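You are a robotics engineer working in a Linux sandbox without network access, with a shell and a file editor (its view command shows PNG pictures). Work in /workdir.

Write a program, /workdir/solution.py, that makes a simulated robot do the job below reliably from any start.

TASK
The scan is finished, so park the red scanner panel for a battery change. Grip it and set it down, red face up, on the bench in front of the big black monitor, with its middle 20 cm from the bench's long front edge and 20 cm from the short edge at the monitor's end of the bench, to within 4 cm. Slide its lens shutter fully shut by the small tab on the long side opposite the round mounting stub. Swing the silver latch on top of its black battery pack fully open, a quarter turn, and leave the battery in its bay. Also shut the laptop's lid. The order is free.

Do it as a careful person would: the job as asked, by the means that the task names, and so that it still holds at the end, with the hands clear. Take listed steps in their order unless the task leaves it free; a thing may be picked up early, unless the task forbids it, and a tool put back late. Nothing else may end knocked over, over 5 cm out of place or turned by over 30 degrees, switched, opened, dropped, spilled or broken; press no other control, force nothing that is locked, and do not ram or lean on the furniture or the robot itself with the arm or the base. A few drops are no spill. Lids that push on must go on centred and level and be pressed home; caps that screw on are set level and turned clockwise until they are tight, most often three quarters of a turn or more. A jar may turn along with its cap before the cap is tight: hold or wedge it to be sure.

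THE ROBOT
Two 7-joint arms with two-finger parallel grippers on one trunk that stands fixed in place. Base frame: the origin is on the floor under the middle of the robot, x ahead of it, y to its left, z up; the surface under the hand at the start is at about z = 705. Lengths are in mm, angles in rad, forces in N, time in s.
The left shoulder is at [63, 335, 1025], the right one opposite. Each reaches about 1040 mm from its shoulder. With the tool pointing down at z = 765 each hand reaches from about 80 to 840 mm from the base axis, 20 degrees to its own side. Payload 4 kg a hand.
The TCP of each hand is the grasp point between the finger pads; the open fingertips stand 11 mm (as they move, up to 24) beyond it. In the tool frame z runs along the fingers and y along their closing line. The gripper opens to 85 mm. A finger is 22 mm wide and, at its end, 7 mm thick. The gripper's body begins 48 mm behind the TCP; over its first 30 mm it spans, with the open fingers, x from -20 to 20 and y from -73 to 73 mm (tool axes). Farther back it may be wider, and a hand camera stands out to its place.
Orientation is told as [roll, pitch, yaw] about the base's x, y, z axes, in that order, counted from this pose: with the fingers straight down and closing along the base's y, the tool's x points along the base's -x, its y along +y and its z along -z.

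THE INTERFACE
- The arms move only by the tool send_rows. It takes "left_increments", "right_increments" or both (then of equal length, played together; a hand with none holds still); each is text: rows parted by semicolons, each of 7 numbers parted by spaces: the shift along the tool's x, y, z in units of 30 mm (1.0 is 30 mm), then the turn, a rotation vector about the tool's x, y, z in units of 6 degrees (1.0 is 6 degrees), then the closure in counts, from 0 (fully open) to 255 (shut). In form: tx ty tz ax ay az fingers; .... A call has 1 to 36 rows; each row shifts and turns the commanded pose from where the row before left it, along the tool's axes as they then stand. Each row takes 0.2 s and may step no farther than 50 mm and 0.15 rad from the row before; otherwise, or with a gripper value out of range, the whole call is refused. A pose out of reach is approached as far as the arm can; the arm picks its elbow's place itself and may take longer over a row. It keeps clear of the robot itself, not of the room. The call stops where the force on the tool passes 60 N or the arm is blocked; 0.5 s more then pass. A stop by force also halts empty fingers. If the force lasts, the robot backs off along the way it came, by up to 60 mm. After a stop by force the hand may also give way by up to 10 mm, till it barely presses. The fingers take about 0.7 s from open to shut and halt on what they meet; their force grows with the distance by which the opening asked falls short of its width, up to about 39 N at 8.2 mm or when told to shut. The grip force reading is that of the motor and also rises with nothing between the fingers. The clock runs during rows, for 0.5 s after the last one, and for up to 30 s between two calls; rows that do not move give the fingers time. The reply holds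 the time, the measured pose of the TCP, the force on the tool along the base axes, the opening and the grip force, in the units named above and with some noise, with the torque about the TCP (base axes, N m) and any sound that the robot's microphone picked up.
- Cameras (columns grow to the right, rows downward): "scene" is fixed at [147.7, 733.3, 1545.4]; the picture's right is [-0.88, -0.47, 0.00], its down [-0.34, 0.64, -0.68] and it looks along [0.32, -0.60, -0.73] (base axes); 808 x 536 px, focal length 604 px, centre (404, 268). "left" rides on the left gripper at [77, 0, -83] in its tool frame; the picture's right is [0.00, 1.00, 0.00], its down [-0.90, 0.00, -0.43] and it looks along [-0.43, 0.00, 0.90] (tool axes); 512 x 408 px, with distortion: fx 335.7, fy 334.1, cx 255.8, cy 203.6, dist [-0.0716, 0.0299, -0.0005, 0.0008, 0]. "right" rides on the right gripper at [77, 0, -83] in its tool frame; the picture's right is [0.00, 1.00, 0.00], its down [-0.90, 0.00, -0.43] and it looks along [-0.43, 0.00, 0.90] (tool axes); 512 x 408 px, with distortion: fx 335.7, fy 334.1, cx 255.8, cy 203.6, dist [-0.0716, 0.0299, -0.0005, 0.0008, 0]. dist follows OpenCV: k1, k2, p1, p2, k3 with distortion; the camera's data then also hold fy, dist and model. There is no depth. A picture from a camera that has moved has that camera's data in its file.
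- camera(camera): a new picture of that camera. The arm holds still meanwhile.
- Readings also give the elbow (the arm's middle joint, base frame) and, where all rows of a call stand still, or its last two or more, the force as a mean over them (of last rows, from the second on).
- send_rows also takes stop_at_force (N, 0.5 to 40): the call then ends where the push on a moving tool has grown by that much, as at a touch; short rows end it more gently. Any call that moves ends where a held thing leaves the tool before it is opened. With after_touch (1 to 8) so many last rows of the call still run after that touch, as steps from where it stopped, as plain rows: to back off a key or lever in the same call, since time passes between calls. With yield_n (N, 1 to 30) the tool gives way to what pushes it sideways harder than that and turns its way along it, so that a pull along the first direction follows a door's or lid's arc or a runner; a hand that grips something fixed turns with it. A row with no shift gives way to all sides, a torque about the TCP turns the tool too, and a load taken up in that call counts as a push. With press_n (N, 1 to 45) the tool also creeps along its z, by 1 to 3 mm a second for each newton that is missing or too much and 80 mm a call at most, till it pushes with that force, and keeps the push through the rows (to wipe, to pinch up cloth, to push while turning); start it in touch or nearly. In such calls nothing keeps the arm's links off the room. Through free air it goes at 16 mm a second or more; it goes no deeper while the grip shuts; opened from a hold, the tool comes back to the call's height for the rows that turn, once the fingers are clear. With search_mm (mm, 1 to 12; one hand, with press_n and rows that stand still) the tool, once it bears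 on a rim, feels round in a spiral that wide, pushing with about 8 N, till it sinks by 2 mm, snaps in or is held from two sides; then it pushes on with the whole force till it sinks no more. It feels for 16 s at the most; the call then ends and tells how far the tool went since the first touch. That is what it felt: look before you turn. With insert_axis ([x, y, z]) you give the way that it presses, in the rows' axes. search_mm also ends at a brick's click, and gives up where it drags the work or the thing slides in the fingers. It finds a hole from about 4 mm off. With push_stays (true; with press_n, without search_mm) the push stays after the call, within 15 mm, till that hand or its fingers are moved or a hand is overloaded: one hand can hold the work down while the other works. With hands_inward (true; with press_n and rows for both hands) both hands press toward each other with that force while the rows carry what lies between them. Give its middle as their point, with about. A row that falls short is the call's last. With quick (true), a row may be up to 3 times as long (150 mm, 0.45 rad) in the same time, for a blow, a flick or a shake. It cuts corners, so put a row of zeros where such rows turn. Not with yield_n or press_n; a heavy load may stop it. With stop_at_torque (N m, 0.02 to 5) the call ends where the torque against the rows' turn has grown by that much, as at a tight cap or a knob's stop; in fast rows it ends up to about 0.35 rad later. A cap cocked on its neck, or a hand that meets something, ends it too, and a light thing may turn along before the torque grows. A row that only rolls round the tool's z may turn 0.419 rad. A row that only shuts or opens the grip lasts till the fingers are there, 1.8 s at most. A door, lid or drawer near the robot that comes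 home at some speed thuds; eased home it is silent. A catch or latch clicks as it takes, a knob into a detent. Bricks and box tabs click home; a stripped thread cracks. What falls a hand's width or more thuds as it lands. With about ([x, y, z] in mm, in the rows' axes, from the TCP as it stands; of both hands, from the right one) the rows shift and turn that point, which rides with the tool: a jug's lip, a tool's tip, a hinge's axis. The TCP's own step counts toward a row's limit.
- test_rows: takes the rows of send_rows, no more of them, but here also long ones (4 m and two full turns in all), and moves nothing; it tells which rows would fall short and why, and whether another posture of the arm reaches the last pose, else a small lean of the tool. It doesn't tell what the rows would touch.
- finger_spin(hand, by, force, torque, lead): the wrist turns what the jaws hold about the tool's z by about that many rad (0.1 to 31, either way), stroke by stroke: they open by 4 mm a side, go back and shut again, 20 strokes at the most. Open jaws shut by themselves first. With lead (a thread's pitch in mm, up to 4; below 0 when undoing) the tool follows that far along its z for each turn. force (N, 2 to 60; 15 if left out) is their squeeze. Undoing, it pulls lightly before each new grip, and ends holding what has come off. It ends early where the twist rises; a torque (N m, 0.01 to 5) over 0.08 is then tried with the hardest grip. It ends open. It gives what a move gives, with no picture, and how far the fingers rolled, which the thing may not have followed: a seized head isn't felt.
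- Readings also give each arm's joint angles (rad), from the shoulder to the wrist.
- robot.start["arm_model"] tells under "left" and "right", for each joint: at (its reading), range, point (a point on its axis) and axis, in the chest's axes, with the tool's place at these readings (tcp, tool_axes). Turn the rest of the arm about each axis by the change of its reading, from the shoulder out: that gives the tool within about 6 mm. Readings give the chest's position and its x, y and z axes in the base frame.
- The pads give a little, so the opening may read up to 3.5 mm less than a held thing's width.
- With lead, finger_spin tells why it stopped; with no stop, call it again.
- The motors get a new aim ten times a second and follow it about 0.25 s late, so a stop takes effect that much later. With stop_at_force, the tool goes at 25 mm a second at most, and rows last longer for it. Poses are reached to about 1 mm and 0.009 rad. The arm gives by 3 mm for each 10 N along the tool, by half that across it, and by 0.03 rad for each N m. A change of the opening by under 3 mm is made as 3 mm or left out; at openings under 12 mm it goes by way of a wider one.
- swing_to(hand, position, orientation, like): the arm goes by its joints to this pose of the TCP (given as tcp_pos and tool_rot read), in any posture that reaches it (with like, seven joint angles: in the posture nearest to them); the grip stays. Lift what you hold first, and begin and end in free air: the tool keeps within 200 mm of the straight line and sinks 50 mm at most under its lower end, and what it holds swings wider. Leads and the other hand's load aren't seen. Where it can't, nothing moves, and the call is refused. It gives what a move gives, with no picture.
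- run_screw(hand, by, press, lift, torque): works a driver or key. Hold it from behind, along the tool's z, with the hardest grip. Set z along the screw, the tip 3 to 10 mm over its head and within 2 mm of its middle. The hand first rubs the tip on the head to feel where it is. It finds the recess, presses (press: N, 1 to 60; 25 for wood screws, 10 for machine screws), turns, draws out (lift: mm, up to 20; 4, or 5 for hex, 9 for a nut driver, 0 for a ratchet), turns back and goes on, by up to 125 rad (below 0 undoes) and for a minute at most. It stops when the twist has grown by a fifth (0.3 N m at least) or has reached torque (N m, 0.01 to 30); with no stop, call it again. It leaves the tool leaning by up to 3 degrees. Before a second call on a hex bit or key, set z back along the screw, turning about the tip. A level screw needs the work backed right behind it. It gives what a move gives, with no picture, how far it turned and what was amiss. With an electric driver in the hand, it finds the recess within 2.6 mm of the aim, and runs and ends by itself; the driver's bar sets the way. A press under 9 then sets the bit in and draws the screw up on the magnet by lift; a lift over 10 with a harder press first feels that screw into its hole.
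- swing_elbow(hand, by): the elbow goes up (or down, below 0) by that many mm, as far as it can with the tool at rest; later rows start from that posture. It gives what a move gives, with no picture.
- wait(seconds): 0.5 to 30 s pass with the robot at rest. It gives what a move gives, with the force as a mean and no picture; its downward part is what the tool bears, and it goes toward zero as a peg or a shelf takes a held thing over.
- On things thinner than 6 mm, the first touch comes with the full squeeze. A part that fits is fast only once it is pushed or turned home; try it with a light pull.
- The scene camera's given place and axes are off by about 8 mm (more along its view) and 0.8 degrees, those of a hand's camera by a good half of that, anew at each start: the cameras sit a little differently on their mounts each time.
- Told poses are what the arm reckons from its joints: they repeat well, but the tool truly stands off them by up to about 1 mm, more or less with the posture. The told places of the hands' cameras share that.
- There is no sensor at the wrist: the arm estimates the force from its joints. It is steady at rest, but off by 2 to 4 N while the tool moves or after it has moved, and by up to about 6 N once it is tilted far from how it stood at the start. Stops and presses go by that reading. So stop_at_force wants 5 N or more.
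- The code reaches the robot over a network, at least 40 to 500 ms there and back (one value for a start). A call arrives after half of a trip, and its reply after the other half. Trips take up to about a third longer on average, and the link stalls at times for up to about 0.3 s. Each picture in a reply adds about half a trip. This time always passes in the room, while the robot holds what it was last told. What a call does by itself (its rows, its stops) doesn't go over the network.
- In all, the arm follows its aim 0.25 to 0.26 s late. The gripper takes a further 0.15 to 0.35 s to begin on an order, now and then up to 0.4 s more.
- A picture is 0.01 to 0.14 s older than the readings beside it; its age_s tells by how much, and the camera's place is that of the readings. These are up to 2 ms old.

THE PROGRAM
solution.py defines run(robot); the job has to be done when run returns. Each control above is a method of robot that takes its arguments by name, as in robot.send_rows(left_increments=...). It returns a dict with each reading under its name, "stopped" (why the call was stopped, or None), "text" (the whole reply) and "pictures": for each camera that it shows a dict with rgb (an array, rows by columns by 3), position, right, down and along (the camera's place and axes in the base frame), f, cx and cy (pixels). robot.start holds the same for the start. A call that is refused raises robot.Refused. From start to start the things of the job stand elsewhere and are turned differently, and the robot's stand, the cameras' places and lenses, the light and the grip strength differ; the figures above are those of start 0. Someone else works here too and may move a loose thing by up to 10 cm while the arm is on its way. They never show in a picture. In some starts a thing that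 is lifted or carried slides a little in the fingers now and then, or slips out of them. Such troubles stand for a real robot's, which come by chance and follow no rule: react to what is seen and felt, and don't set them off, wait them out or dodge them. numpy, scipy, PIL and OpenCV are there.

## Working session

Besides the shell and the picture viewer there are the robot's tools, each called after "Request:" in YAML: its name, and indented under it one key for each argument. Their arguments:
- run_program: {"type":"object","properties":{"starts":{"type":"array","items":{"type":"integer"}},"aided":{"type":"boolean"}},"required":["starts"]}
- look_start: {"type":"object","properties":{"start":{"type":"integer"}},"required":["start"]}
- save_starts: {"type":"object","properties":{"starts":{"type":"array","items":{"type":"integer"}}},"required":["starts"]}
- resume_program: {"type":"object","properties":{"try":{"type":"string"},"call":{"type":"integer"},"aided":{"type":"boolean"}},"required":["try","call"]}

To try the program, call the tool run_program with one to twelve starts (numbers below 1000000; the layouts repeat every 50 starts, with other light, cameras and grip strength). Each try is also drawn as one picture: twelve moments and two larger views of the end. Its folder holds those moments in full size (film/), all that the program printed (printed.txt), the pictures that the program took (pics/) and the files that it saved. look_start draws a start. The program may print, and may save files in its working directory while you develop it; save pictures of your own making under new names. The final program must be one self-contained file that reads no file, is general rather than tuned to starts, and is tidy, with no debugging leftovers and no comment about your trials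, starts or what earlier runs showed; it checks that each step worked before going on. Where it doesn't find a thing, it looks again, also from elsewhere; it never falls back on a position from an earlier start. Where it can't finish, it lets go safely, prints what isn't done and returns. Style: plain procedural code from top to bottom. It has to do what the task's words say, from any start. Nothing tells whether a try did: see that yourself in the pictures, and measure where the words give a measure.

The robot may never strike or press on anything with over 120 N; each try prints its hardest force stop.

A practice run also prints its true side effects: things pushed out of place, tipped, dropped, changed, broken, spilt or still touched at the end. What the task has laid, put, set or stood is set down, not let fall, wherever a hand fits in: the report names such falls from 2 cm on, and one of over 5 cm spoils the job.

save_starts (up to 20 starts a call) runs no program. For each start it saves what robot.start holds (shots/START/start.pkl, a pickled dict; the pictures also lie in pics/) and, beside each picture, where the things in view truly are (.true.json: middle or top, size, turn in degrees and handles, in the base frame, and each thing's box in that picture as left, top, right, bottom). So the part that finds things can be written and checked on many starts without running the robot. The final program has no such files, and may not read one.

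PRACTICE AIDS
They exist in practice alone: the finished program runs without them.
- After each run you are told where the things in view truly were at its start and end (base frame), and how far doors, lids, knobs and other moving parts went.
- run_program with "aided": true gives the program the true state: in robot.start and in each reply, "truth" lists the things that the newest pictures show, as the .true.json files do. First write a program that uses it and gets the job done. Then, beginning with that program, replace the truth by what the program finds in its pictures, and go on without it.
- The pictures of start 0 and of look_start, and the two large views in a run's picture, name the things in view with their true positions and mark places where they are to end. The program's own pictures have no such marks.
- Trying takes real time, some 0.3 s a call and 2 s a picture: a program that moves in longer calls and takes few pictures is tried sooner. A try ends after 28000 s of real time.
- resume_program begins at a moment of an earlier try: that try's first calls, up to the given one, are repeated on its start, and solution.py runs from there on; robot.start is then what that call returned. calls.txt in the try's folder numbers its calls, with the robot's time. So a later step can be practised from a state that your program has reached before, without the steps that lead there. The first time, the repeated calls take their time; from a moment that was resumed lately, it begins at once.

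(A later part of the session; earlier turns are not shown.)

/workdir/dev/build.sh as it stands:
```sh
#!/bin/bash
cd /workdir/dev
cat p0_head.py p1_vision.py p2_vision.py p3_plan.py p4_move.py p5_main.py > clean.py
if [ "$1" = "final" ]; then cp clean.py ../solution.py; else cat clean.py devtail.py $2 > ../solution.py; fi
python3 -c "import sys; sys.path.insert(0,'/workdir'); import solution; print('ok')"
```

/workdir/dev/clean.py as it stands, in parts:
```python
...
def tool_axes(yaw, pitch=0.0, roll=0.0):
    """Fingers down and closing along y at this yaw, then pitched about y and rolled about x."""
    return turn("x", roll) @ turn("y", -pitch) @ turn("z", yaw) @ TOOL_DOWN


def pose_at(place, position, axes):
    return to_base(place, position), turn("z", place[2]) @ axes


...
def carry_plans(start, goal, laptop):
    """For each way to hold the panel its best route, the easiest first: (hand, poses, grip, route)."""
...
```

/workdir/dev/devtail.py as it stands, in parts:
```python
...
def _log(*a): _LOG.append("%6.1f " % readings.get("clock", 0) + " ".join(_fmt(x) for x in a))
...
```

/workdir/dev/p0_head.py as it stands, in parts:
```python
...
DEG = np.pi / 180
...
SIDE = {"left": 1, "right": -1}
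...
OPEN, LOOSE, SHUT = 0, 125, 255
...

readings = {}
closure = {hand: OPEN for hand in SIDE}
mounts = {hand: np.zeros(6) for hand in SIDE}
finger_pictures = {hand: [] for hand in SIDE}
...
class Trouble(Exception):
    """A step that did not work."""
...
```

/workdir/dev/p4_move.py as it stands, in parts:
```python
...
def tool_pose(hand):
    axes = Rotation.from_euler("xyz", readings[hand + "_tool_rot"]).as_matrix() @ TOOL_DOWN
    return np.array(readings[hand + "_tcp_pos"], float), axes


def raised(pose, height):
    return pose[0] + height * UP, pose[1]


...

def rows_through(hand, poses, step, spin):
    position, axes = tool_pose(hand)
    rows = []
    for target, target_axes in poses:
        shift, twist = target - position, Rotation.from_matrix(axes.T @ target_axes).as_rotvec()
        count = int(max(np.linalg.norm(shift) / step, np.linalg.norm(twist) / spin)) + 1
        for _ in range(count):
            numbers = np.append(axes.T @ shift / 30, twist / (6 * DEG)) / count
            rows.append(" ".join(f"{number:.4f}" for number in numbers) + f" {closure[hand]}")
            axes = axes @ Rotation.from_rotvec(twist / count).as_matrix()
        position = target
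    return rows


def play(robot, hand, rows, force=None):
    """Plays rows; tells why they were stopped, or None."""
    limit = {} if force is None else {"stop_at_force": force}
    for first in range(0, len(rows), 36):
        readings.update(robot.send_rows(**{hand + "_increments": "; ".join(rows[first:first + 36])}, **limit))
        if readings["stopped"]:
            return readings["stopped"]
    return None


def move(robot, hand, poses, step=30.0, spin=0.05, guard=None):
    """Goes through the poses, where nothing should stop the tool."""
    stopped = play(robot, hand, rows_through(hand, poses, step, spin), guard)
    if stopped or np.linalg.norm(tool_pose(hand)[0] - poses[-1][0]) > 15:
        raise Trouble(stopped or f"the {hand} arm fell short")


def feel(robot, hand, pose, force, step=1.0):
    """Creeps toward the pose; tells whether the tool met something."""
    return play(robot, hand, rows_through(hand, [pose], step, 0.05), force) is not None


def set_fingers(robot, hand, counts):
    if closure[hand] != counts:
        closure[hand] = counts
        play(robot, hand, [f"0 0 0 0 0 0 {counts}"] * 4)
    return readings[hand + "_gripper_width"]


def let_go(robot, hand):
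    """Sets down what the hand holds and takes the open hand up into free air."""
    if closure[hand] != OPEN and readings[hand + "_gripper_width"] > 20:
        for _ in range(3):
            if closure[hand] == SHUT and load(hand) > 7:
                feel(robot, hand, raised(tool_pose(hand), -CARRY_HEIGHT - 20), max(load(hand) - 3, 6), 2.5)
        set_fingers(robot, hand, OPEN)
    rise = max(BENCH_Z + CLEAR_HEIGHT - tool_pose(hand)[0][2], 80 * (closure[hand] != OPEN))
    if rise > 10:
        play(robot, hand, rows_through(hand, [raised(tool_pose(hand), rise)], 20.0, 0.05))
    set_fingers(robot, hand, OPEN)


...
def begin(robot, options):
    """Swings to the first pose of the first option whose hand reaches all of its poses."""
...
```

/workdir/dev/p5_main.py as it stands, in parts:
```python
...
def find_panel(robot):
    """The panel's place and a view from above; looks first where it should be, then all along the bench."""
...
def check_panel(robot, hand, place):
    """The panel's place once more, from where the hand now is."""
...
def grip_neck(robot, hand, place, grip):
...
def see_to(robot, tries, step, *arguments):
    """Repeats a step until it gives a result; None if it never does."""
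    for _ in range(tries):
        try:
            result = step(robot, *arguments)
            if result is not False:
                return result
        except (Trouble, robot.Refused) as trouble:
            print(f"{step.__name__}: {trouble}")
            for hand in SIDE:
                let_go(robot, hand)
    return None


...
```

```bash
cd /workdir; grep -v fit_mount runs/008_start4/log.txt | cut -c1-260 | head -62; echo; grep -v fit_mount runs/008_start7/log.txt | cut -c1-260 | sed -n 33,75p
```

```text
   0.0 == find_laptop
   8.1   swing right [290.2, -599.6, 1170.3] [-0.004, 0.0, 2.267] F[1.1, 0.8, 0.6] T[-0.18, 0.07, 0.23] w85.0 q[-0.9  0.1  0.   1.4 -0.   1.7 -0. ]   
  18.8   swing left [499.5, 193.4, 1146.7] [-0.052, 0.742, 3.114] F[-0.1, -0.7, 1.0] T[0.05, 0.06, -0.05] w85.0 q[ 0.5 -0.1 -0.1  1.9  0.6  0.8 -0.8]   
  18.8   camera 0 left truth [417. -88. 755.] 90.0 0 [34.  0. 75.]
  18.8     fit_laptop [912. 248.   3.]
  18.8     find_laptop [912.    248.      0.052]
  18.8 == find_goal
  25.4   swing left [390.8, 340.9, 1117.6] [-0.082, 0.445, 3.11] F[0.2, -0.6, 0.1] T[0.0, -0.06, 0.02] w85.0 q[ 0.  -0.3  0.   2.   0.1  1.  -0.1]   
  25.4   camera 1 left truth [417. -88. 755.] 90.0 0 [34.  0. 75.]
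  25.4     fit_goal [417.2 310.7  -0. ]
  25.4     find_goal [417.216 310.697  -0.   ]
  25.4 == shut_lid
  32.8   swing left [521.9, 195.2, 1128.0] [-0.131, 1.089, 3.124] F[-0.1, -1.5, 1.0] T[-0.07, 0.17, 0.16] w85.0 q[ 0.6 -0.  -0.2  2.2  1.5  0.7 -1.9]   
  32.8   camera 2 left truth [417. -88. 755.] 90.0 0 [34.  0. 75.]
  32.8     lid_angle 75.0
  38.9   swing left [705.9, 237.6, 1112.6] [0.005, 0.874, -3.082] F[-0.5, -1.1, -0.8] T[-0.08, -0.14, 0.06] w85.0 q[ 0.2  0.3 -0.   1.6  0.6  0.4 -0.8]   
  38.9   test every row is in reach
  41.3   send_ left [706.1, 237.6, 1112.5] [-0.002, 0.883, -3.092] F[-0.2, -1.3, -1.0] T[-0.06, -0.25, 0.15] w0.0 q[ 0.2  0.3 -0.   1.6  0.6  0.4 -0.8]   
  43.1   send_ left [873.7, 245.6, 1073.8] [0.007, 0.874, -3.084] F[1.0, -0.3, 0.2] T[0.0, 0.07, -0.05] w0.0 q[ 0.1  0.7 -0.1  1.1  0.5  0.5 -0.5]   
  46.6   send_ left [882.3, 246.9, 1001.1] [0.0, 0.883, -3.087] F[1.0, -0.2, 0.2] T[-0.04, 0.0, 0.07] w0.0 q[ 0.2  0.8 -0.   1.2  0.5  0.3 -0.6] 10  
  51.5   send_ left [779.6, 241.2, 974.2] [-0.002, 0.599, -3.091] F[1.5, -0.8, 1.1] T[0.01, 0.22, 0.13] w0.0 q[ 0.1  0.7 -0.2  1.3  0.4  0.6 -0.5] 15  
  56.4   send_ left [703.1, 236.7, 900.2] [-0.002, 0.309, -3.093] F[0.1, -0.1, -0.5] T[-0.01, 0.0, 0.02] w0.0 q[ 0.   0.7 -0.2  1.3  0.3  0.8 -0.4] 15  
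  61.5   send_ left [673.2, 235.1, 795.0] [0.0, 0.035, -3.084] F[0.0, 0.3, 0.1] T[0.03, 0.12, -0.05] w0.0 q[ 0.   1.  -0.3  1.2  0.3  1.  -0.4] 15  
  67.0   send_ left [672.5, 235.6, 777.2] [0.003, 0.026, -3.084] F[-0.8, -0.7, 1.2] T[0.18, -0.01, -0.02] w0.0 q[ 0.   1.  -0.3  1.2  0.3  1.  -0.4] 8 stopped in row 25 (left hand): the force on the tool changed by as much as was asked; the commanded pose now 
  68.9   send_ left [672.0, 235.1, 905.0] [0.005, 0.026, -3.094] F[-0.4, -0.6, -0.9] T[0.21, -0.11, -0.06] w0.0 q[ 0.   0.9 -0.3  1.   0.2  1.3 -0.3]   
  71.1   send_ left [672.1, 235.0, 905.1] [0.005, 0.026, -3.093] F[-0.5, -0.6, -0.6] T[0.19, -0.11, -0.07] w85.0 q[ 0.   0.9 -0.3  1.   0.2  1.3 -0.3]   
  76.2   swing left [521.7, 195.7, 1128.1] [-0.122, 1.086, 3.129] F[0.2, 0.0, 1.0] T[0.02, 0.09, 0.0] w85.0 q[ 0.6 -0.  -0.2  2.2  1.5  0.7 -1.9]   
  76.2   camera 3 left truth [417. -88. 755.] 90.0 0 [34.  0. -0.]
  76.2     lid_angle None
  76.2     shut_lid True
  76.2 == park_panel
  84.0   swing left [391.0, -233.1, 1046.9] [0.002, 0.445, 2.62] F[-0.5, -0.8, 0.2] T[0.11, -0.05, -0.04] w85.0 q[ 1.2  0.6 -0.   1.2  0.3  1.1 -0.7]   
  84.0   camera 4 left truth [417. -88. 755.] 90.0 0 [34.  0. -0.]
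  84.0     rough_panel [420.5 -87.3  90. ]
  84.0     fit_panel [418.3 -87.7  89.5]
  88.3   swing left [366.3, -50.2, 1047.2] [0.003, 0.447, 2.619] F[0.3, -1.2, -0.5] T[0.1, 0.0, -0.07] w85.0 q[ 1.   0.2 -0.   1.8  0.3  0.8 -0.7]   
  88.3   camera 5 left truth [417. -88. 755.] 90.0 0 [34.  0. -0.]
  88.3     rough_panel [415.5 -87.3  90. ]
  88.3     fit_panel [418.  -87.3  89.4]
  94.7   swing left [416.8, -194.6, 935.4] [-0.005, -0.068, 1.566] F[0.0, -0.9, 0.2] T[0.16, 0.04, 0.02] w85.0 q[ 1.   0.9 -0.   0.7  0.1  1.5  0.6]   
  94.7   test every row is in reach
  94.7   camera 6 left truth [417. -88. 755.] 90.0 0 [34.  0. -0.]
  94.7     fit_panel [417.3 -87.6  89.5]
  97.4   send_ left [416.4, -187.8, 846.1] [0.009, -0.072, 1.557] F[-0.7, -0.6, -0.8] T[0.11, -0.01, -0.02] w85.0 q[ 1.   1.  -0.   0.9  0.1  1.3  0.6]   
 100.5   send_ left [416.1, -184.0, 780.7] [0.0, -0.072, 1.557] F[1.2, -1.0, -0.2] T[0.25, 0.12, -0.13] w85.0 q[ 1.   1.1 -0.   1.   0.1  1.2  0.6] 6  
 102.9   send_ left [416.2, -181.0, 735.7] [-0.005, -0.066, 1.567] F[-0.6, -0.5, 0.1] T[0.06, -0.14, -0.03] w85.0 q[ 1.   1.1 -0.   1.   0.1  1.   0.6] 8  
 104.8   send_ left [416.5, -181.2, 735.8] [-0.005, -0.064, 1.567] F[-0.6, -0.6, 0.2] T[0.05, -0.12, -0.04] w43.7 q[ 1.   1.1 -0.   1.   0.1  1.   0.6]   
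 106.6   send_ left [416.6, -179.7, 736.0] [-0.002, -0.229, 1.56] F[-0.2, -1.2, 0.7] T[0.18, 0.06, -0.01] w43.7 q[1.  1.2 0.  0.8 0.1 1.3 0.5]   
 108.3   send_ left [416.0, -179.2, 736.3] [0.001, -0.225, 1.565] F[-1.1, 0.2, 2.4] T[0.35, 0.31, 0.03] w37.1 q[1.  1.2 0.  0.8 0.1 1.3 0.5]   
 110.3   send_ left [414.3, -176.4, 747.9] [0.007, -0.211, 1.557] F[0.4, -2.9, -13.9] T[0.17, -0.27, 0.37] w37.1 q[1.  1.2 0.  0.8 0.1 1.3 0.5]   
 110.3 TROUBLE park_panel the left arm fell short
 114.3   send_ left [416.5, -180.4, 737.6] [0.004, -0.236, 1.562] F[-1.6, 1.5, -3.4] T[0.28, 0.66, 0.04] w37.1 q[1.  1.2 0.  0.8 0.1 1.4 0.5] 10.9 stopped in row 17 (left hand): the force on the tool changed by as much as was asked; the commanded pose now l 
 117.5   send_ left [416.8, -180.3, 738.0] [0.002, -0.236, 1.564] F[0.6, -0.9, -0.7] T[0.28, 0.06, -0.04] w85.0 q[1.  1.2 0.  0.8 0.1 1.4 0.5]   
 119.9   send_ left [417.1, -180.1, 903.9] [0.002, -0.234, 1.555] F[0.7, -1.8, -1.8] T[0.32, 0.22, 0.08] w85.0 q[ 1.   1.1 -0.   0.6  0.1  1.7  0.6]   
 119.9 == park_panel
 123.7   swing left [376.3, -37.3, 1047.1] [0.002, 0.443, 2.093] F[-0.4, -0.9, -0.2] T[0.13, -0.12, 0.02] w85.0 q[ 0.8  0.2 -0.   1.8 -0.2  0.8  0.4]   
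 123.7   camera 7 left truth [417. -90. 755.] 90.0 0 [34.  0. -0.]
 123.7     rough_panel [420.5 -87.3  90. ]
 123.7     fit_panel [417.9 -89.7  89.5]
 129.3   swing left [416.9, -196.8, 935.3] [0.002, -0.068, 1.562] F[0.5, -0.4, -0.3] T[0.01, 0.11, 0.0] w85.0 q[ 1.   0.9 -0.   0.7  0.1  1.5  0.6]   
 129.3   test every row is in reach
 129.3   camera 8 left truth [417. -90. 755.] 90.0 0 [34.  0. -0.]

  91.7   camera 4 left truth [ 440. -297.  754.] 76.0 2 [34.  0. -0.]
  91.7     rough_panel [ 444.9 -300.2   76.2]
  91.7     fit_panel [ 446.2 -298.7   76.5]
 100.2   swing left [289.7, 599.7, 1170.2] [0.0, -0.004, -2.27] F[1.4, 0.4, 1.6] T[0.03, 0.3, -0.01] w85.1 q[-0.8  0.1  0.1  1.4 -0.   1.7  0. ]   
 105.6   swing right [421.0, -402.7, 935.7] [0.0, -0.068, 1.333] F[1.2, -1.1, 0.2] T[0.07, 0.2, 0.09] w85.1 q[-0.3  0.3 -0.   1.9 -0.1  0.9 -1.5]   
 105.6   test every row is in reach
 105.6   camera 5 right truth [ 440. -297.  754.] 76.0 2 [34.  0. -0.]
 105.6     fit_panel [ 440.5 -295.8   76.9]
 110.1   send_ right [417.9, -393.9, 844.9] [0.003, -0.07, 1.342] F[0.5, -0.9, 2.3] T[0.19, -0.04, 0.08] w85.1 q[-0.2  0.4 -0.   2.1 -0.1  0.6 -1.5]   
 113.5   send_ right [418.5, -390.0, 781.3] [0.003, -0.07, 1.342] F[2.2, -1.7, 1.7] T[0.26, 0.22, 0.13] w85.1 q[-0.2  0.6 -0.   2.1 -0.1  0.4 -1.4] 6  
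 116.1   send_ right [420.1, -386.4, 735.9] [-0.004, -0.068, 1.342] F[0.5, -2.8, 1.9] T[0.43, 0.02, 0.18] w85.1 q[-0.2  0.7 -0.   2.1 -0.2  0.3 -1.4] 8  
 118.4   send_ right [420.2, -386.2, 736.3] [-0.007, -0.075, 1.342] F[1.7, -2.3, 2.5] T[0.3, 0.21, 0.1] w43.2 q[-0.3  0.7 -0.   2.1 -0.2  0.3 -1.4]   
 120.4   send_ right [419.6, -386.5, 736.6] [-0.002, -0.218, 1.344] F[2.5, -1.6, 0.4] T[0.16, 0.16, 0.03] w43.2 q[-0.5  0.7 -0.2  2.1 -0.2  0.3 -1.3]   
 122.5   send_ right [418.5, -386.0, 736.4] [0.004, -0.229, 1.339] F[-0.8, -0.6, 2.7] T[0.13, -0.09, 0.11] w37.8 q[-0.5  0.7 -0.2  2.1 -0.2  0.3 -1.3]   
 124.8   send_ right [419.3, -385.9, 761.7] [0.012, -0.183, 1.333] F[3.1, -1.0, -14.8] T[0.0, 1.21, -0.27] w37.8 q[-0.4  0.7 -0.2  2.1 -0.2  0.4 -1.3]   
 128.8   send_ right [479.0, -259.7, 780.0] [-0.021, -0.267, 1.4] F[0.6, -1.9, -21.1] T[-2.18, 0.05, 0.08] w37.8 q[-0.2  0.7 -0.3  2.  -0.3  0.4 -1.5]   
 132.3   send_ right [482.9, -131.7, 764.7] [0.007, -0.227, 1.429] F[0.8, -1.6, -18.3] T[-2.14, 0.03, -0.17] w37.8 q[ 0.3  0.7  0.   1.9 -0.5  0.5 -1.6]   
 136.4   send_ right [489.7, -1.4, 769.4] [-0.007, -0.22, 1.48] F[1.1, -2.5, -19.8] T[-2.16, 0.12, -0.2] w37.8 q[ 0.6  0.8  0.1  1.7 -0.5  0.6 -1.8]   
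 139.6   send_ right [487.1, 122.8, 754.7] [0.012, -0.229, 1.533] F[2.7, -0.8, -18.2] T[-1.79, -0.02, 0.32] w37.8 q[ 0.8  1.   0.2  1.4 -0.5  0.7 -2. ]   
 139.6 TROUBLE park_panel the right arm fell short
 143.6   send_ right [492.1, 123.1, 741.8] [0.01, -0.302, 1.548] F[2.3, -1.2, -13.2] T[-1.65, -0.23, 0.21] w37.8 q[ 0.7  1.   0.1  1.4 -0.5  0.6 -1.9] 15.2 stopped in row 16 (right hand): the force on the tool changed by as much as was asked; the commanded pos
 145.3   send_ right [491.1, 119.9, 741.7] [0.01, -0.305, 1.541] F[1.9, -1.0, -14.2] T[-1.76, -0.17, -0.09] w37.8 q[ 0.7  1.   0.1  1.4 -0.5  0.6 -1.9] 10.2 stopped in row 4 (right hand): the force on the tool changed by as much as was asked; the commanded pos
 147.0   send_ right [490.0, 116.6, 741.3] [0.011, -0.318, 1.534] F[1.6, -0.6, -12.7] T[-1.68, 0.4, 0.02] w37.8 q[ 0.7  1.   0.1  1.5 -0.5  0.6 -1.9] 11.2 stopped in row 4 (right hand): the force on the tool changed by as much as was asked; the commanded pose 
 151.0   send_ right [488.8, 113.3, 737.7] [0.012, -0.318, 1.541] F[0.8, -3.4, 1.9] T[0.38, 0.1, 0.13] w85.1 q[ 0.7  1.   0.   1.5 -0.5  0.6 -1.8]   
 153.8   send_ right [489.3, 116.2, 906.2] [0.012, -0.312, 1.539] F[1.4, -4.4, 0.2] T[0.49, 0.08, -0.05] w85.1 q[ 0.8  0.7  0.2  1.3 -0.4  1.  -2. ]   
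 153.8 == park_panel
 157.3   swing right [439.7, 112.6, 1046.7] [0.003, 0.447, 3.14] F[-0.1, -0.6, 3.2] T[-0.04, 0.13, 0.07] w85.1 q[ 1.1  0.5  0.   1.3  0.4  1.2 -1.2]   
 157.3   camera 6 right truth [493. 207. 755.] 88.0 0 [34.  0. -0.]
 157.3     rough_panel [492.8 206.1  88. ]
 157.3     fit_panel [490.9 205.6  87.9]
 165.5   swing right [439.1, 210.6, 1047.5] [0.0, 0.441, -2.618] F[2.0, -3.4, -0.4] T[0.39, 0.11, 0.22] w85.1 q[ 1.1  0.6 -0.   1.1  0.3  1.  -0.6]   
 165.5   camera 7 right truth [493. 207. 755.] 88.0 0 [34.  0. -0.]
 165.5     rough_panel [492.7 202.7  89.1]
 165.5     fit_panel [491.2 205.3  87.9]
 177.0   swing right [487.5, 98.3, 935.6] [0.0, -0.066, 1.531] F[0.6, -2.5, 1.9] T[0.28, 0.15, -0.03] w85.1 q[ 0.8  0.8  0.   1.1 -0.1  1.2 -2.3]   
 177.0   test every row is in reach
 177.0   camera 8 right truth [493. 207. 755.] 88.0 0 [34.  0. -0.]
 177.0     fit_panel [493.  208.3  87.9]
 183.1   send_ right [489.3, 108.2, 845.5] [-0.002, -0.074, 1.541] F[0.2, -1.4, 0.6] T[0.2, -0.01, -0.05] w85.1 q[ 0.8  0.9  0.   1.2 -0.1  1.  -2.3]   
 186.5   send_ right [489.0, 111.4, 780.5] [0.0, -0.07, 1.533] F[0.1, -1.8, 3.5] T[0.14, -0.01, 0.07] w85.1 q[ 0.8  0.9  0.   1.2 -0.1  0.9 -2.3] 6  
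 189.1   send_ right [490.2, 115.0, 736.3] [0.0, -0.072, 1.533] F[1.0, -2.2, 1.6] T[0.28, -0.01, 0.15] w85.1 q[ 0.8  1.   0.   1.2 -0.1  0.8 -2.3] 8  
 191.4   send_ right [490.2, 114.9, 736.7] [0.0, -0.072, 1.533] F[1.0, -2.3, 1.7] T[0.3, -0.01, 0.15] w43.2 q[ 0.8  1.   0.   1.2 -0.1  0.8 -2.3]   
 193.4   send_ right [489.3, 115.5, 736.3] [0.004, -0.218, 1.532] F[1.3, -1.7, -0.3] T[0.3, 0.13, -0.04] w43.2 q[ 0.7  1.  -0.1  1.4 -0.2  0.6 -2.2]   
```

```bash
cd /workdir; grep -h -B4 "blocked" runs/008_start7/log.txt | grep -v -e fit_ -e TROUBLE | cut -c1-250 | head -24; head -c 2500 runs/008_start7/calls.txt; grep -h "row's line" runs/*/printed.txt | head -2 | cut -c100-600
```

```text
 191.4   send_ right [490.2, 114.9, 736.7] [0.0, -0.072, 1.533] F[1.0, -2.3, 1.7] T[0.3, -0.01, 0.15] w43.2 q[ 0.8  1.   0.   1.2 -0.1  0.8 -2.3]   
 193.4   send_ right [489.3, 115.5, 736.3] [0.004, -0.218, 1.532] F[1.3, -1.7, -0.3] T[0.3, 0.13, -0.04] w43.2 q[ 0.7  1.  -0.1  1.4 -0.2  0.6 -2.2]   
 195.4   send_ right [489.4, 116.0, 736.6] [0.004, -0.223, 1.534] F[1.2, -2.7, 1.5] T[0.25, -0.29, -0.36] w37.1 q[ 0.7  1.  -0.1  1.4 -0.2  0.6 -2.2]   
 197.7   send_ right [487.0, 112.4, 757.3] [0.007, -0.168, 1.534] F[0.4, -1.0, -17.3] T[-1.56, 0.1, -0.13] w37.8 q[ 0.7  1.  -0.   1.3 -0.1  0.7 -2.3]   
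 200.0   send_ right [487.2, 138.4, 745.2] [0.014, -0.225, 1.548] F[2.0, 1.6, -10.6] T[0.4, -0.37, 0.19] w37.1 q[ 0.7  1.  -0.1  1.3 -0.2  0.7 -2.2]  stopped in row 5 (right hand): the arm was blocked; the commanded pose is now the measured one 
--
 240.4   send_ right [487.6, 135.9, 736.2] [-0.007, -0.071, 1.541] F[1.0, -2.3, 2.0] T[0.31, 0.04, 0.13] w43.2 q[ 0.8  1.   0.   1.2 -0.1  0.9 -2.3]   
 242.4   send_ right [487.4, 135.9, 737.1] [-0.002, -0.227, 1.55] F[0.3, -2.0, 0.8] T[0.37, -0.01, 0.04] w43.2 q[ 0.7  1.  -0.1  1.3 -0.2  0.7 -2.2]   
 244.5   send_ right [486.9, 136.1, 737.1] [0.006, -0.229, 1.548] F[-0.1, -0.9, 1.6] T[0.4, -0.12, -0.31] w37.1 q[ 0.7  1.  -0.1  1.3 -0.2  0.7 -2.2]   
 246.8   send_ right [485.5, 131.8, 756.1] [0.01, -0.176, 1.546] F[1.5, -0.5, -16.5] T[-1.32, 0.28, -0.22] w37.8 q[ 0.7  1.  -0.1  1.3 -0.1  0.8 -2.3]   
 249.1   send_ right [489.8, 152.9, 746.0] [0.005, -0.223, 1.567] F[4.6, -2.1, -10.6] T[0.49, -0.04, 0.37] w37.1 q[ 0.7  1.  -0.1  1.3 -0.1  0.7 -2.2]  stopped in row 5 (right hand): the arm was blocked; the commanded pose is now the measured one 
--
 282.1   send_ right [490.4, 150.4, 736.4] [-0.001, -0.073, 1.572] F[0.8, -3.1, -0.3] T[0.54, 0.01, 0.11] w43.2 q[ 0.8  1.1  0.   1.1 -0.1  0.9 -2.3]   
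 284.2   send_ right [490.1, 149.3, 737.0] [-0.005, -0.225, 1.566] F[-0.3, -2.4, 2.0] T[0.21, -0.1, -0.02] w43.2 q[ 0.7  1.  -0.1  1.3 -0.1  0.7 -2.2]   
 286.4   send_ right [489.5, 150.1, 736.9] [0.0, -0.221, 1.567] F[2.7, 0.5, 1.9] T[-0.07, 0.86, 0.36] w37.1 q[ 0.7  1.  -0.1  1.3 -0.1  0.7 -2.2]   
 288.7   send_ right [487.2, 146.0, 755.5] [0.003, -0.183, 1.562] F[0.2, -0.8, -15.3] T[-0.85, -0.01, 0.28] w37.8 q[ 0.7  1.  -0.1  1.2 -0.1  0.8 -2.3]   
 290.8   send_ right [493.6, 163.5, 745.7] [0.01, -0.23, 1.567] F[3.2, -3.6, -8.6] T[0.84, 0.16, 0.36] w37.1 q[ 0.7  1.  -0.1  1.2 -0.1  0.8 -2.2]  stopped in row 4 (right hand): the arm was blocked; the commanded pose is now the measured one 
--
 460.0   send_ right [499.7, 147.1, 736.3] [0.0, -0.068, 1.602] F[1.0, -1.5, 1.9] T[0.22, 0.15, 0.19] w44.2 q[ 0.8  1.1  0.   1.1 -0.1  0.9 -2.3]   
 462.1   send_ right [498.9, 147.5, 736.7] [0.004, -0.229, 1.593] F[1.1, -1.7, 1.5] T[0.24, 0.21, -0.03] w44.2 q[ 0.7  1.  -0.1  1.2 -0.2  0.7 -2.2]   
 464.3   send_ right [499.2, 147.7, 736.4] [0.004, -0.231, 1.593] F[0.4, -1.8, 2.2] T[0.28, -0.4, -0.54] w37.1 q[ 0.7  1.  -0.1  1.2 -0.2  0.7 -2.2]   
 466.6   send_ right [496.4, 144.7, 754.2] [0.01, -0.179, 1.588] F[0.6, -2.3, -13.6] T[-0.68, 0.19, -0.47] w37.8 q[ 0.7  1.  -0.1  1.2 -0.1  0.8 -2.2]   
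 468.7   send_ right [494.8, 161.9, 746.0] [0.019, -0.222, 1.6] F[3.2, -0.5, -9.2] T[0.51, 0.06, 0.4] w37.1 q[ 0.7  1.  -0.1  1.2 -0.1  0.8 -2.2]  stopped in row 4 (right hand): the arm was blocked; the commanded pose is now the measured one 
1 8.5 s swing_to
2 19.2 s swing_to
3 19.6 s camera
4 26.9 s swing_to
5 27.3 s camera
6 35.3 s swing_to
7 35.7 s camera
8 42.9 s swing_to
9 43.3 s test_rows
10 46.1 s send_rows
11 48.7 s send_rows
12 52.5 s send_rows
13 57.7 s send_rows
14 62.8 s send_rows
15 68.1 s send_rows
16 74.2 s send_rows
17 76.6 s send_rows
18 79.0 s send_rows
19 85.0 s swing_to
20 85.4 s camera
21 91.7 s swing_to
22 92.0 s camera
23 100.2 s swing_to
24 105.6 s swing_to
25 106.0 s test_rows
26 106.3 s camera
27 110.1 s send_rows
28 113.5 s send_rows
29 116.1 s send_rows
30 118.4 s send_rows
31 120.4 s send_rows
32 122.5 s send_rows
33 124.8 s send_rows
34 128.8 s send_rows
35 132.3 s send_rows
36 136.4 s send_rows
37 139.6 s send_rows
38 143.6 s send_rows
39 145.3 s send_rows
40 147.0 s send_rows
41 151.0 s send_rows
42 153.8 s send_rows
43 157.3 s swing_to
44 157.7 s camera
45 165.5 s swing_to
46 165.9 s camera
47 177.0 s swing_to
48 177.4 s test_rows
49 177.8 s camera
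50 183.1 s send_rows
51 186.5 s send_rows
52 189.1 s send_rows
53 191.4 s send_rows
54 193.4 s send_rows
55 195.4 s send_rows
56 197.7 s send_rows
57 200.0 s send_rows
58 202.5 s send_rows
59 204.9 s send_rows
60 207.5 s send_rows
61 213.3 s swing_to
62 213.7 s camera
63 226.6 s swing_to
64 227.1 s test_rows
65 227.4 s camera
66 232.0 s send_rows
67 235.4 s send_rows
68 238.0 s send_rows
69 240.4 s send_rows
70 242.4 s send_rows
71 244.5 s send_rows
72 246.8 s send_rows
73 249.1 s send_rows
74 251.5 s send_rows
75 254.6 s send_rows
76 257.4 s send_rows
77 263.2 s swing_to
78 263.6 s camera
79 270.8 s swing_to
80 271.2 s test_rows
81 271.5 s camera
82 273.8 s send_rows
83 277.3 s send_rows
84 279.9 s send_rows
85 282.1 s send_rows
86 284.2 s send_rows
87 286.4 s send_rows
88 288.7 s send_rows
89 290.8 s send_rows
90 293.4 s send_rows
91 295.6 s send_rows
92 298.3 s send_rows
93 304.1 s swing_to
94 304.4 s camera
95 313.6 s swing_to
96 313.9 s test_rows
97 314.3 s camera
98 317.6 s send_rows
99 321.1 s send_rows
100 323.7 s send_rows
101 326.1 s send_rows
102 328.2 s send_rows
103 330.3 s send_rows
104 332.5 s send_rows
105 335.5 s send_rows
106 338.4 s send_rows
107 341.0 s send_rows
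108 346.9 s swing_to
109 347.3 s camera
110 358.5 s swing_to
111 358.9 s test_rows
112 359.2 s camera
113 363.0 s send_rows
114 366.5 s send_rows
115 369.1 s send_rows
116 371.2 s send_rows
117 373.2 s send_rows
118 375.3 s send_rows
119 377.5 s send_rows
120 381.4 s send_rows
121 384.1 s send_rows
122 386.8 s send_rows
123 392.4 s swing_5] w 0.0 18.9 stop stopped in row 1 (left hand): the force on the tool changed by as much as was asked; the commanded pose now lies on the row's line, as far along as the tool got
pose now lies on the row's line, as far along as the tool got
```

```bash
cd /workdir/dev; python3 - <<'E'
s=open('p4_move.py').read()
s=s.replace('''def rows_through(hand, poses, step, spin):
    position, axes = tool_pose(hand)
''','''def rows_through(hand, poses, step, spin):
    position, axes = aims[hand]
''')
old=s[s.index('def play('):s.index('def move(')]
new='''def play(robot, hand, poses, step, spin, force=None):
    """Plays rows through the poses; tells why they were stopped, or None."""
    rows = rows_through(hand, poses, step, spin)
    limit = {} if force is None else {"stop_at_force": force}
    for first in range(0, len(rows), 36):
        readings.update(robot.send_rows(**{hand + "_increments": "; ".join(rows[first:first + 36])}, **limit))
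        if readings["stopped"]:
            break
    aims[hand] = tool_pose(hand) if readings["stopped"] else poses[-1]
    return readings["stopped"]


'''
s=s.replace(old,new)
s=s.replace('play(robot, hand, rows_through(hand, poses, step, spin), guard)','play(robot, hand, poses, step, spin, guard)')
s=s.replace('play(robot, hand, rows_through(hand, [pose], step, 0.05), force)','play(robot, hand, [pose], step, 0.05, force)')
s=s.replace('play(robot, hand, [f"0 0 0 0 0 0 {counts}"] * 4)','play(robot, hand, [aims[hand]] * 4, 1.0, 0.05)')
s=s.replace('play(robot, hand, rows_through(hand, [raised(tool_pose(hand), rise)], 20.0, 0.05))','play(robot, hand, [raised(aims[hand], rise)], 20.0, 0.05)')
s=s.replace('''    if readings["stopped"]:
        raise Trouble(readings["stopped"])
''','''    aims[hand] = tool_pose(hand) if readings["stopped"] else pose
    if readings["stopped"]:
        raise Trouble(readings["stopped"])
''')
open('p4_move.py','w').write(s)
s=open('p0_head.py').read()
s=s.replace('readings = {}\n','readings = {}\naims = {}\n')
open('p0_head.py','w').write(s)
s=open('p5_main.py').read()
s=s.replace('''    for hand in SIDE:
        finger_pictures''','''    for hand in SIDE:
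        aims[hand] = tool_pose(hand)
        finger_pictures''')
open('p5_main.py','w').write(s)
E
cat > x1.py <<'E'
def _run(robot):
    readings.update(robot.start)
    for hand in SIDE:
        aims[hand] = tool_pose(hand)
        finger_pictures[hand].append(np.asarray(robot.start["pictures"][hand]["rgb"], np.float32).max(2))
    T={t['name']:t for t in robot.start['truth']}
    B=T['bench space in front of the monitor']['top']; pv=T['laptop lid']['pivot']
    goal=np.array([B[0]-10,B[1]-20,0]); laptop=np.array([pv[0],pv[1],3*DEG])
    place,_=find_panel(robot)
    hand, _, grip, route = begin(robot, carry_plans(place, goal, laptop))
    _log(readings['text'][:300].replace('\n',' | '))
    place, _ = check_panel(robot, hand, place)
    grip_neck(robot, hand, place, grip)
    def tr():
        r=robot.r.camera(camera='scene'); P=[t for t in r['truth'] if t['name']=='red scanner panel']
        d=tool_pose(hand)[0]-aims[hand][0]; e=aims[hand][1]@Rotation.from_matrix(aims[hand][1].T@tool_pose(hand)[1]).as_rotvec()
        _log('        off',d.round(1),e.round(3),P and (P[0]['centre'],P[0]['yaw'],P[0]['tilt'],P[0]['foot_top_z']))
    def w(n,s=1.0):
        tr()
        for i in range(n): readings.update(robot.wait(seconds=s)); tr()
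    play(robot,hand,[raised(pose_at(place,*grip[-1]),32)],5,0.05); w(4)
    for first in range(1,len(route),5):
        play(robot,hand,[raised(pose_at(p,*grip[-1]),32) for p in route[first:first+5]],15,0.05); w(0)
    w(2)
    play(robot,hand,[raised(pose_at(route[-1],*grip[-1]),0)],2.5,0.05); w(3)
    set_fingers(robot,hand,OPEN); w(2)
    let_go(robot,hand)
    feel(robot,hand,pose_at(route[-1],(50,0,60),tool_axes(0) if grip[0][1][1,1]>0 else tool_axes(np.pi)),8,3); _log(readings['stopped']); let_go(robot,hand)
E
./build.sh dev x1.py
```

```text
ok
```

Request:
run_program:
  starts: [4,7,10]
  aided: true

```text
start 4: the program ran to its end; ended at 100 s after 55 calls; force stops 0; side effects: none; picture: runs/009_start4/film.png
truly, at the start (base frame, mm): red scanner panel middle [417.0, -88.0, 755.0], turned 90.0 degrees; bench space in front of the monitor top [420.0, 330.0, 705.0], turned -90.0 degrees; lens shutter middle [397.0, 38.0, 742.0], slid to 34.0 (shut 0.0, open 34.0); battery latch middle [332.0, -131.0, 811.0], turned to 0.0 degrees (shut 0.0, open 90.0); laptop lid middle [870.0, 243.0, 877.0], turned to 75.0 degrees (shut 0.0, open 110.0); battery pack middle [311.0, -131.0, 789.0], turned 90.0 degrees; scanner scan key middle [498.0, -128.0, 775.0], slid to -0.0 (shut 0.0, open 2.0)
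truly, at the end (base frame, mm): red scanner panel middle [410.0, 299.0, 755.0], turned 91.0 degrees; bench space in front of the monitor top [420.0, 330.0, 705.0], turned -90.0 degrees; lens shutter middle [388.0, 424.0, 742.0], slid to 34.0 (shut 0.0, open 34.0); battery latch middle [326.0, 253.0, 811.0], turned to 0.0 degrees (shut 0.0, open 90.0); laptop lid middle [870.0, 243.0, 877.0], turned to 75.0 degrees (shut 0.0, open 110.0); scanner scan key middle [493.0, 260.0, 775.0], slid to -0.0 (shut 0.0, open 2.0); battery pack middle [306.0, 253.0, 789.0], turned 91.0 degrees; scanner power key middle [533.0, 261.0, 775.0], slid to -0.0 (shut 0.0, open 2.0); laptop space key middle [748.0, 295.0, 738.0], slid to -0.0 (shut 0.0, open 2.0); laptop middle [764.0, 268.0, 725.0], turned -87.0 degrees; laptop enter key middle [792.0, 160.0, 738.0], slid to -0.0 (shut 0.0, open 2.0); laptop cord middle [666.0, 531.0, 540.0]
truly, parts that move: lens shutter slides from 0 (shut) to 34 (open) mm: 34 at the start, 34 to 34 on the way, 34 at the end; battery latch turns from 0 (shut) to 90 (open) degrees: 0 at the start, 0 to 0 on the way, 0 at the end; laptop lid turns from 0 (shut) to 110 (open) degrees: 75 at the start, 75 to 75 on the way, 75 at the end; scanner scan key slides from 0 (shut) to 2 (open) mm: -0 at the start, -0 to -0 on the way, -0 at the end; scanner power key slides from 0 (shut) to 2 (open) mm: -0 at the start, -0 to -0 on the way, -0 at the end; laptop enter key slides from 0 (shut) to 2 (open) mm: -0 at the start, -0 to -0 on the way, -0 at the end; laptop space key slides from 0 (shut) to 2 (open) mm: -0 at the start, -0 to -0 on the way, -0 at the end; laptop escape key slides from 0 (shut) to 2 (open) mm: -0 at the start, -0 to -0 on the way,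 -0 at the end

start 7: the program ran to its end; ended at 110 s after 53 calls; force stops 0; side effects: none; picture: runs/009_start7/film.png
truly, at the start (base frame, mm): red scanner panel middle [440.0, -297.0, 754.0], turned 76.0 degrees; bench space in front of the monitor top [520.0, 380.0, 705.0], turned -90.0 degrees; lens shutter middle [449.0, -170.0, 745.0], slid to 34.0 (shut 0.0, open 34.0); battery latch middle [345.0, -322.0, 807.0], turned to 0.0 degrees (shut 0.0, open 90.0); laptop lid middle [970.0, 294.0, 877.0], turned to 75.0 degrees (shut 0.0, open 110.0); battery pack middle [326.0, -317.0, 785.0], turned 76.0 degrees
truly, at the end (base frame, mm): red scanner panel middle [509.0, 341.0, 755.0], turned 90.0 degrees; bench space in front of the monitor top [520.0, 380.0, 705.0], turned -90.0 degrees; lens shutter middle [487.0, 467.0, 742.0], slid to 34.0 (shut 0.0, open 34.0); battery latch middle [424.0, 296.0, 811.0], turned to 0.0 degrees (shut 0.0, open 90.0); laptop lid middle [970.0, 294.0, 877.0], turned to 75.0 degrees (shut 0.0, open 110.0); battery pack middle [404.0, 296.0, 789.0], turned 90.0 degrees; scanner scan key middle [591.0, 302.0, 775.0], slid to -0.0 (shut 0.0, open 2.0); scanner power key middle [631.0, 303.0, 775.0], slid to -0.0 (shut 0.0, open 2.0); laptop space key middle [848.0, 346.0, 738.0], slid to -0.0 (shut 0.0, open 2.0); laptop middle [864.0, 318.0, 725.0], turned -87.0 degrees; laptop enter key middle [892.0, 210.0, 738.0], slid to -0.0 (shut 0.0, open 2.0)
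truly, parts that move: lens shutter slides from 0 (shut) to 34 (open) mm: 34 at the start, 34 to 34 on the way, 34 at the end; battery latch turns from 0 (shut) to 90 (open) degrees: 0 at the start, 0 to 0 on the way, 0 at the end; laptop lid turns from 0 (shut) to 110 (open) degrees: 75 at the start, 75 to 75 on the way, 75 at the end; scanner scan key slides from 0 (shut) to 2 (open) mm: -0 at the start, -0 to -0 on the way, -0 at the end; scanner power key slides from 0 (shut) to 2 (open) mm: -0 at the start, -0 to -0 on the way, -0 at the end; laptop enter key slides from 0 (shut) to 2 (open) mm: -0 at the start, -0 to -0 on the way, -0 at the end; laptop space key slides from 0 (shut) to 2 (open) mm: -0 at the start, -0 to -0 on the way, -0 at the end

start 10: the program ran to its end; ended at 116 s after 55 calls; force stops 0; side effects: none; picture: runs/009_start10/film.png
truly, at the start (base frame, mm): red scanner panel middle [372.0, -423.0, 755.0], turned -6.0 degrees; bench space in front of the monitor top [420.0, 280.0, 705.0], turned -90.0 degrees; lens shutter middle [499.0, -415.0, 742.0], slid to 34.0 (shut 0.0, open 34.0); battery latch middle [335.0, -334.0, 811.0], turned to 0.0 degrees (shut 0.0, open 90.0); laptop lid middle [870.0, 193.0, 877.0], turned to 75.0 degrees (shut 0.0, open 110.0); battery pack middle [337.0, -314.0, 789.0], turned -6.0 degrees
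truly, at the end (base frame, mm): red scanner panel middle [408.0, 274.0, 755.0], turned -91.0 degrees; lens shutter middle [427.0, 148.0, 742.0], slid to 34.0 (shut 0.0, open 34.0); battery latch middle [493.0, 317.0, 811.0], turned to 0.0 degrees (shut 0.0, open 90.0); laptop lid middle [870.0, 193.0, 877.0], turned to 75.0 degrees (shut 0.0, open 110.0); scanner scan key middle [326.0, 314.0, 775.0], slid to -0.0 (shut 0.0, open 2.0); battery pack middle [513.0, 317.0, 789.0], turned -91.0 degrees; scanner power key middle [286.0, 315.0, 775.0], slid to -0.0 (shut 0.0, open 2.0); laptop space key middle [748.0, 245.0, 738.0], slid to -0.0 (shut 0.0, open 2.0); laptop middle [764.0, 218.0, 725.0], turned -87.0 degrees
truly, parts that move: lens shutter slides from 0 (shut) to 34 (open) mm: 34 at the start, 34 to 34 on the way, 34 at the end; battery latch turns from 0 (shut) to 90 (open) degrees: 0 at the start, 0 to 0 on the way, 0 at the end; laptop lid turns from 0 (shut) to 110 (open) degrees: 75 at the start, 75 to 75 on the way, 75 at the end; scanner power key slides from 0 (shut) to 2 (open) mm: -0 at the start, -0 to -0 on the way, -0 at the end; scanner scan key slides from 0 (shut) to 2 (open) mm: -0 at the start, -0 to -0 on the way, -0 at the end; laptop space key slides from 0 (shut) to 2 (open) mm: -0 at the start, -0 to -0 on the way, -0 at the end; laptop enter key slides from 0 (shut) to 2 (open) mm: -0 at the start, -0 to -0 on the way, -0 at the end
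```

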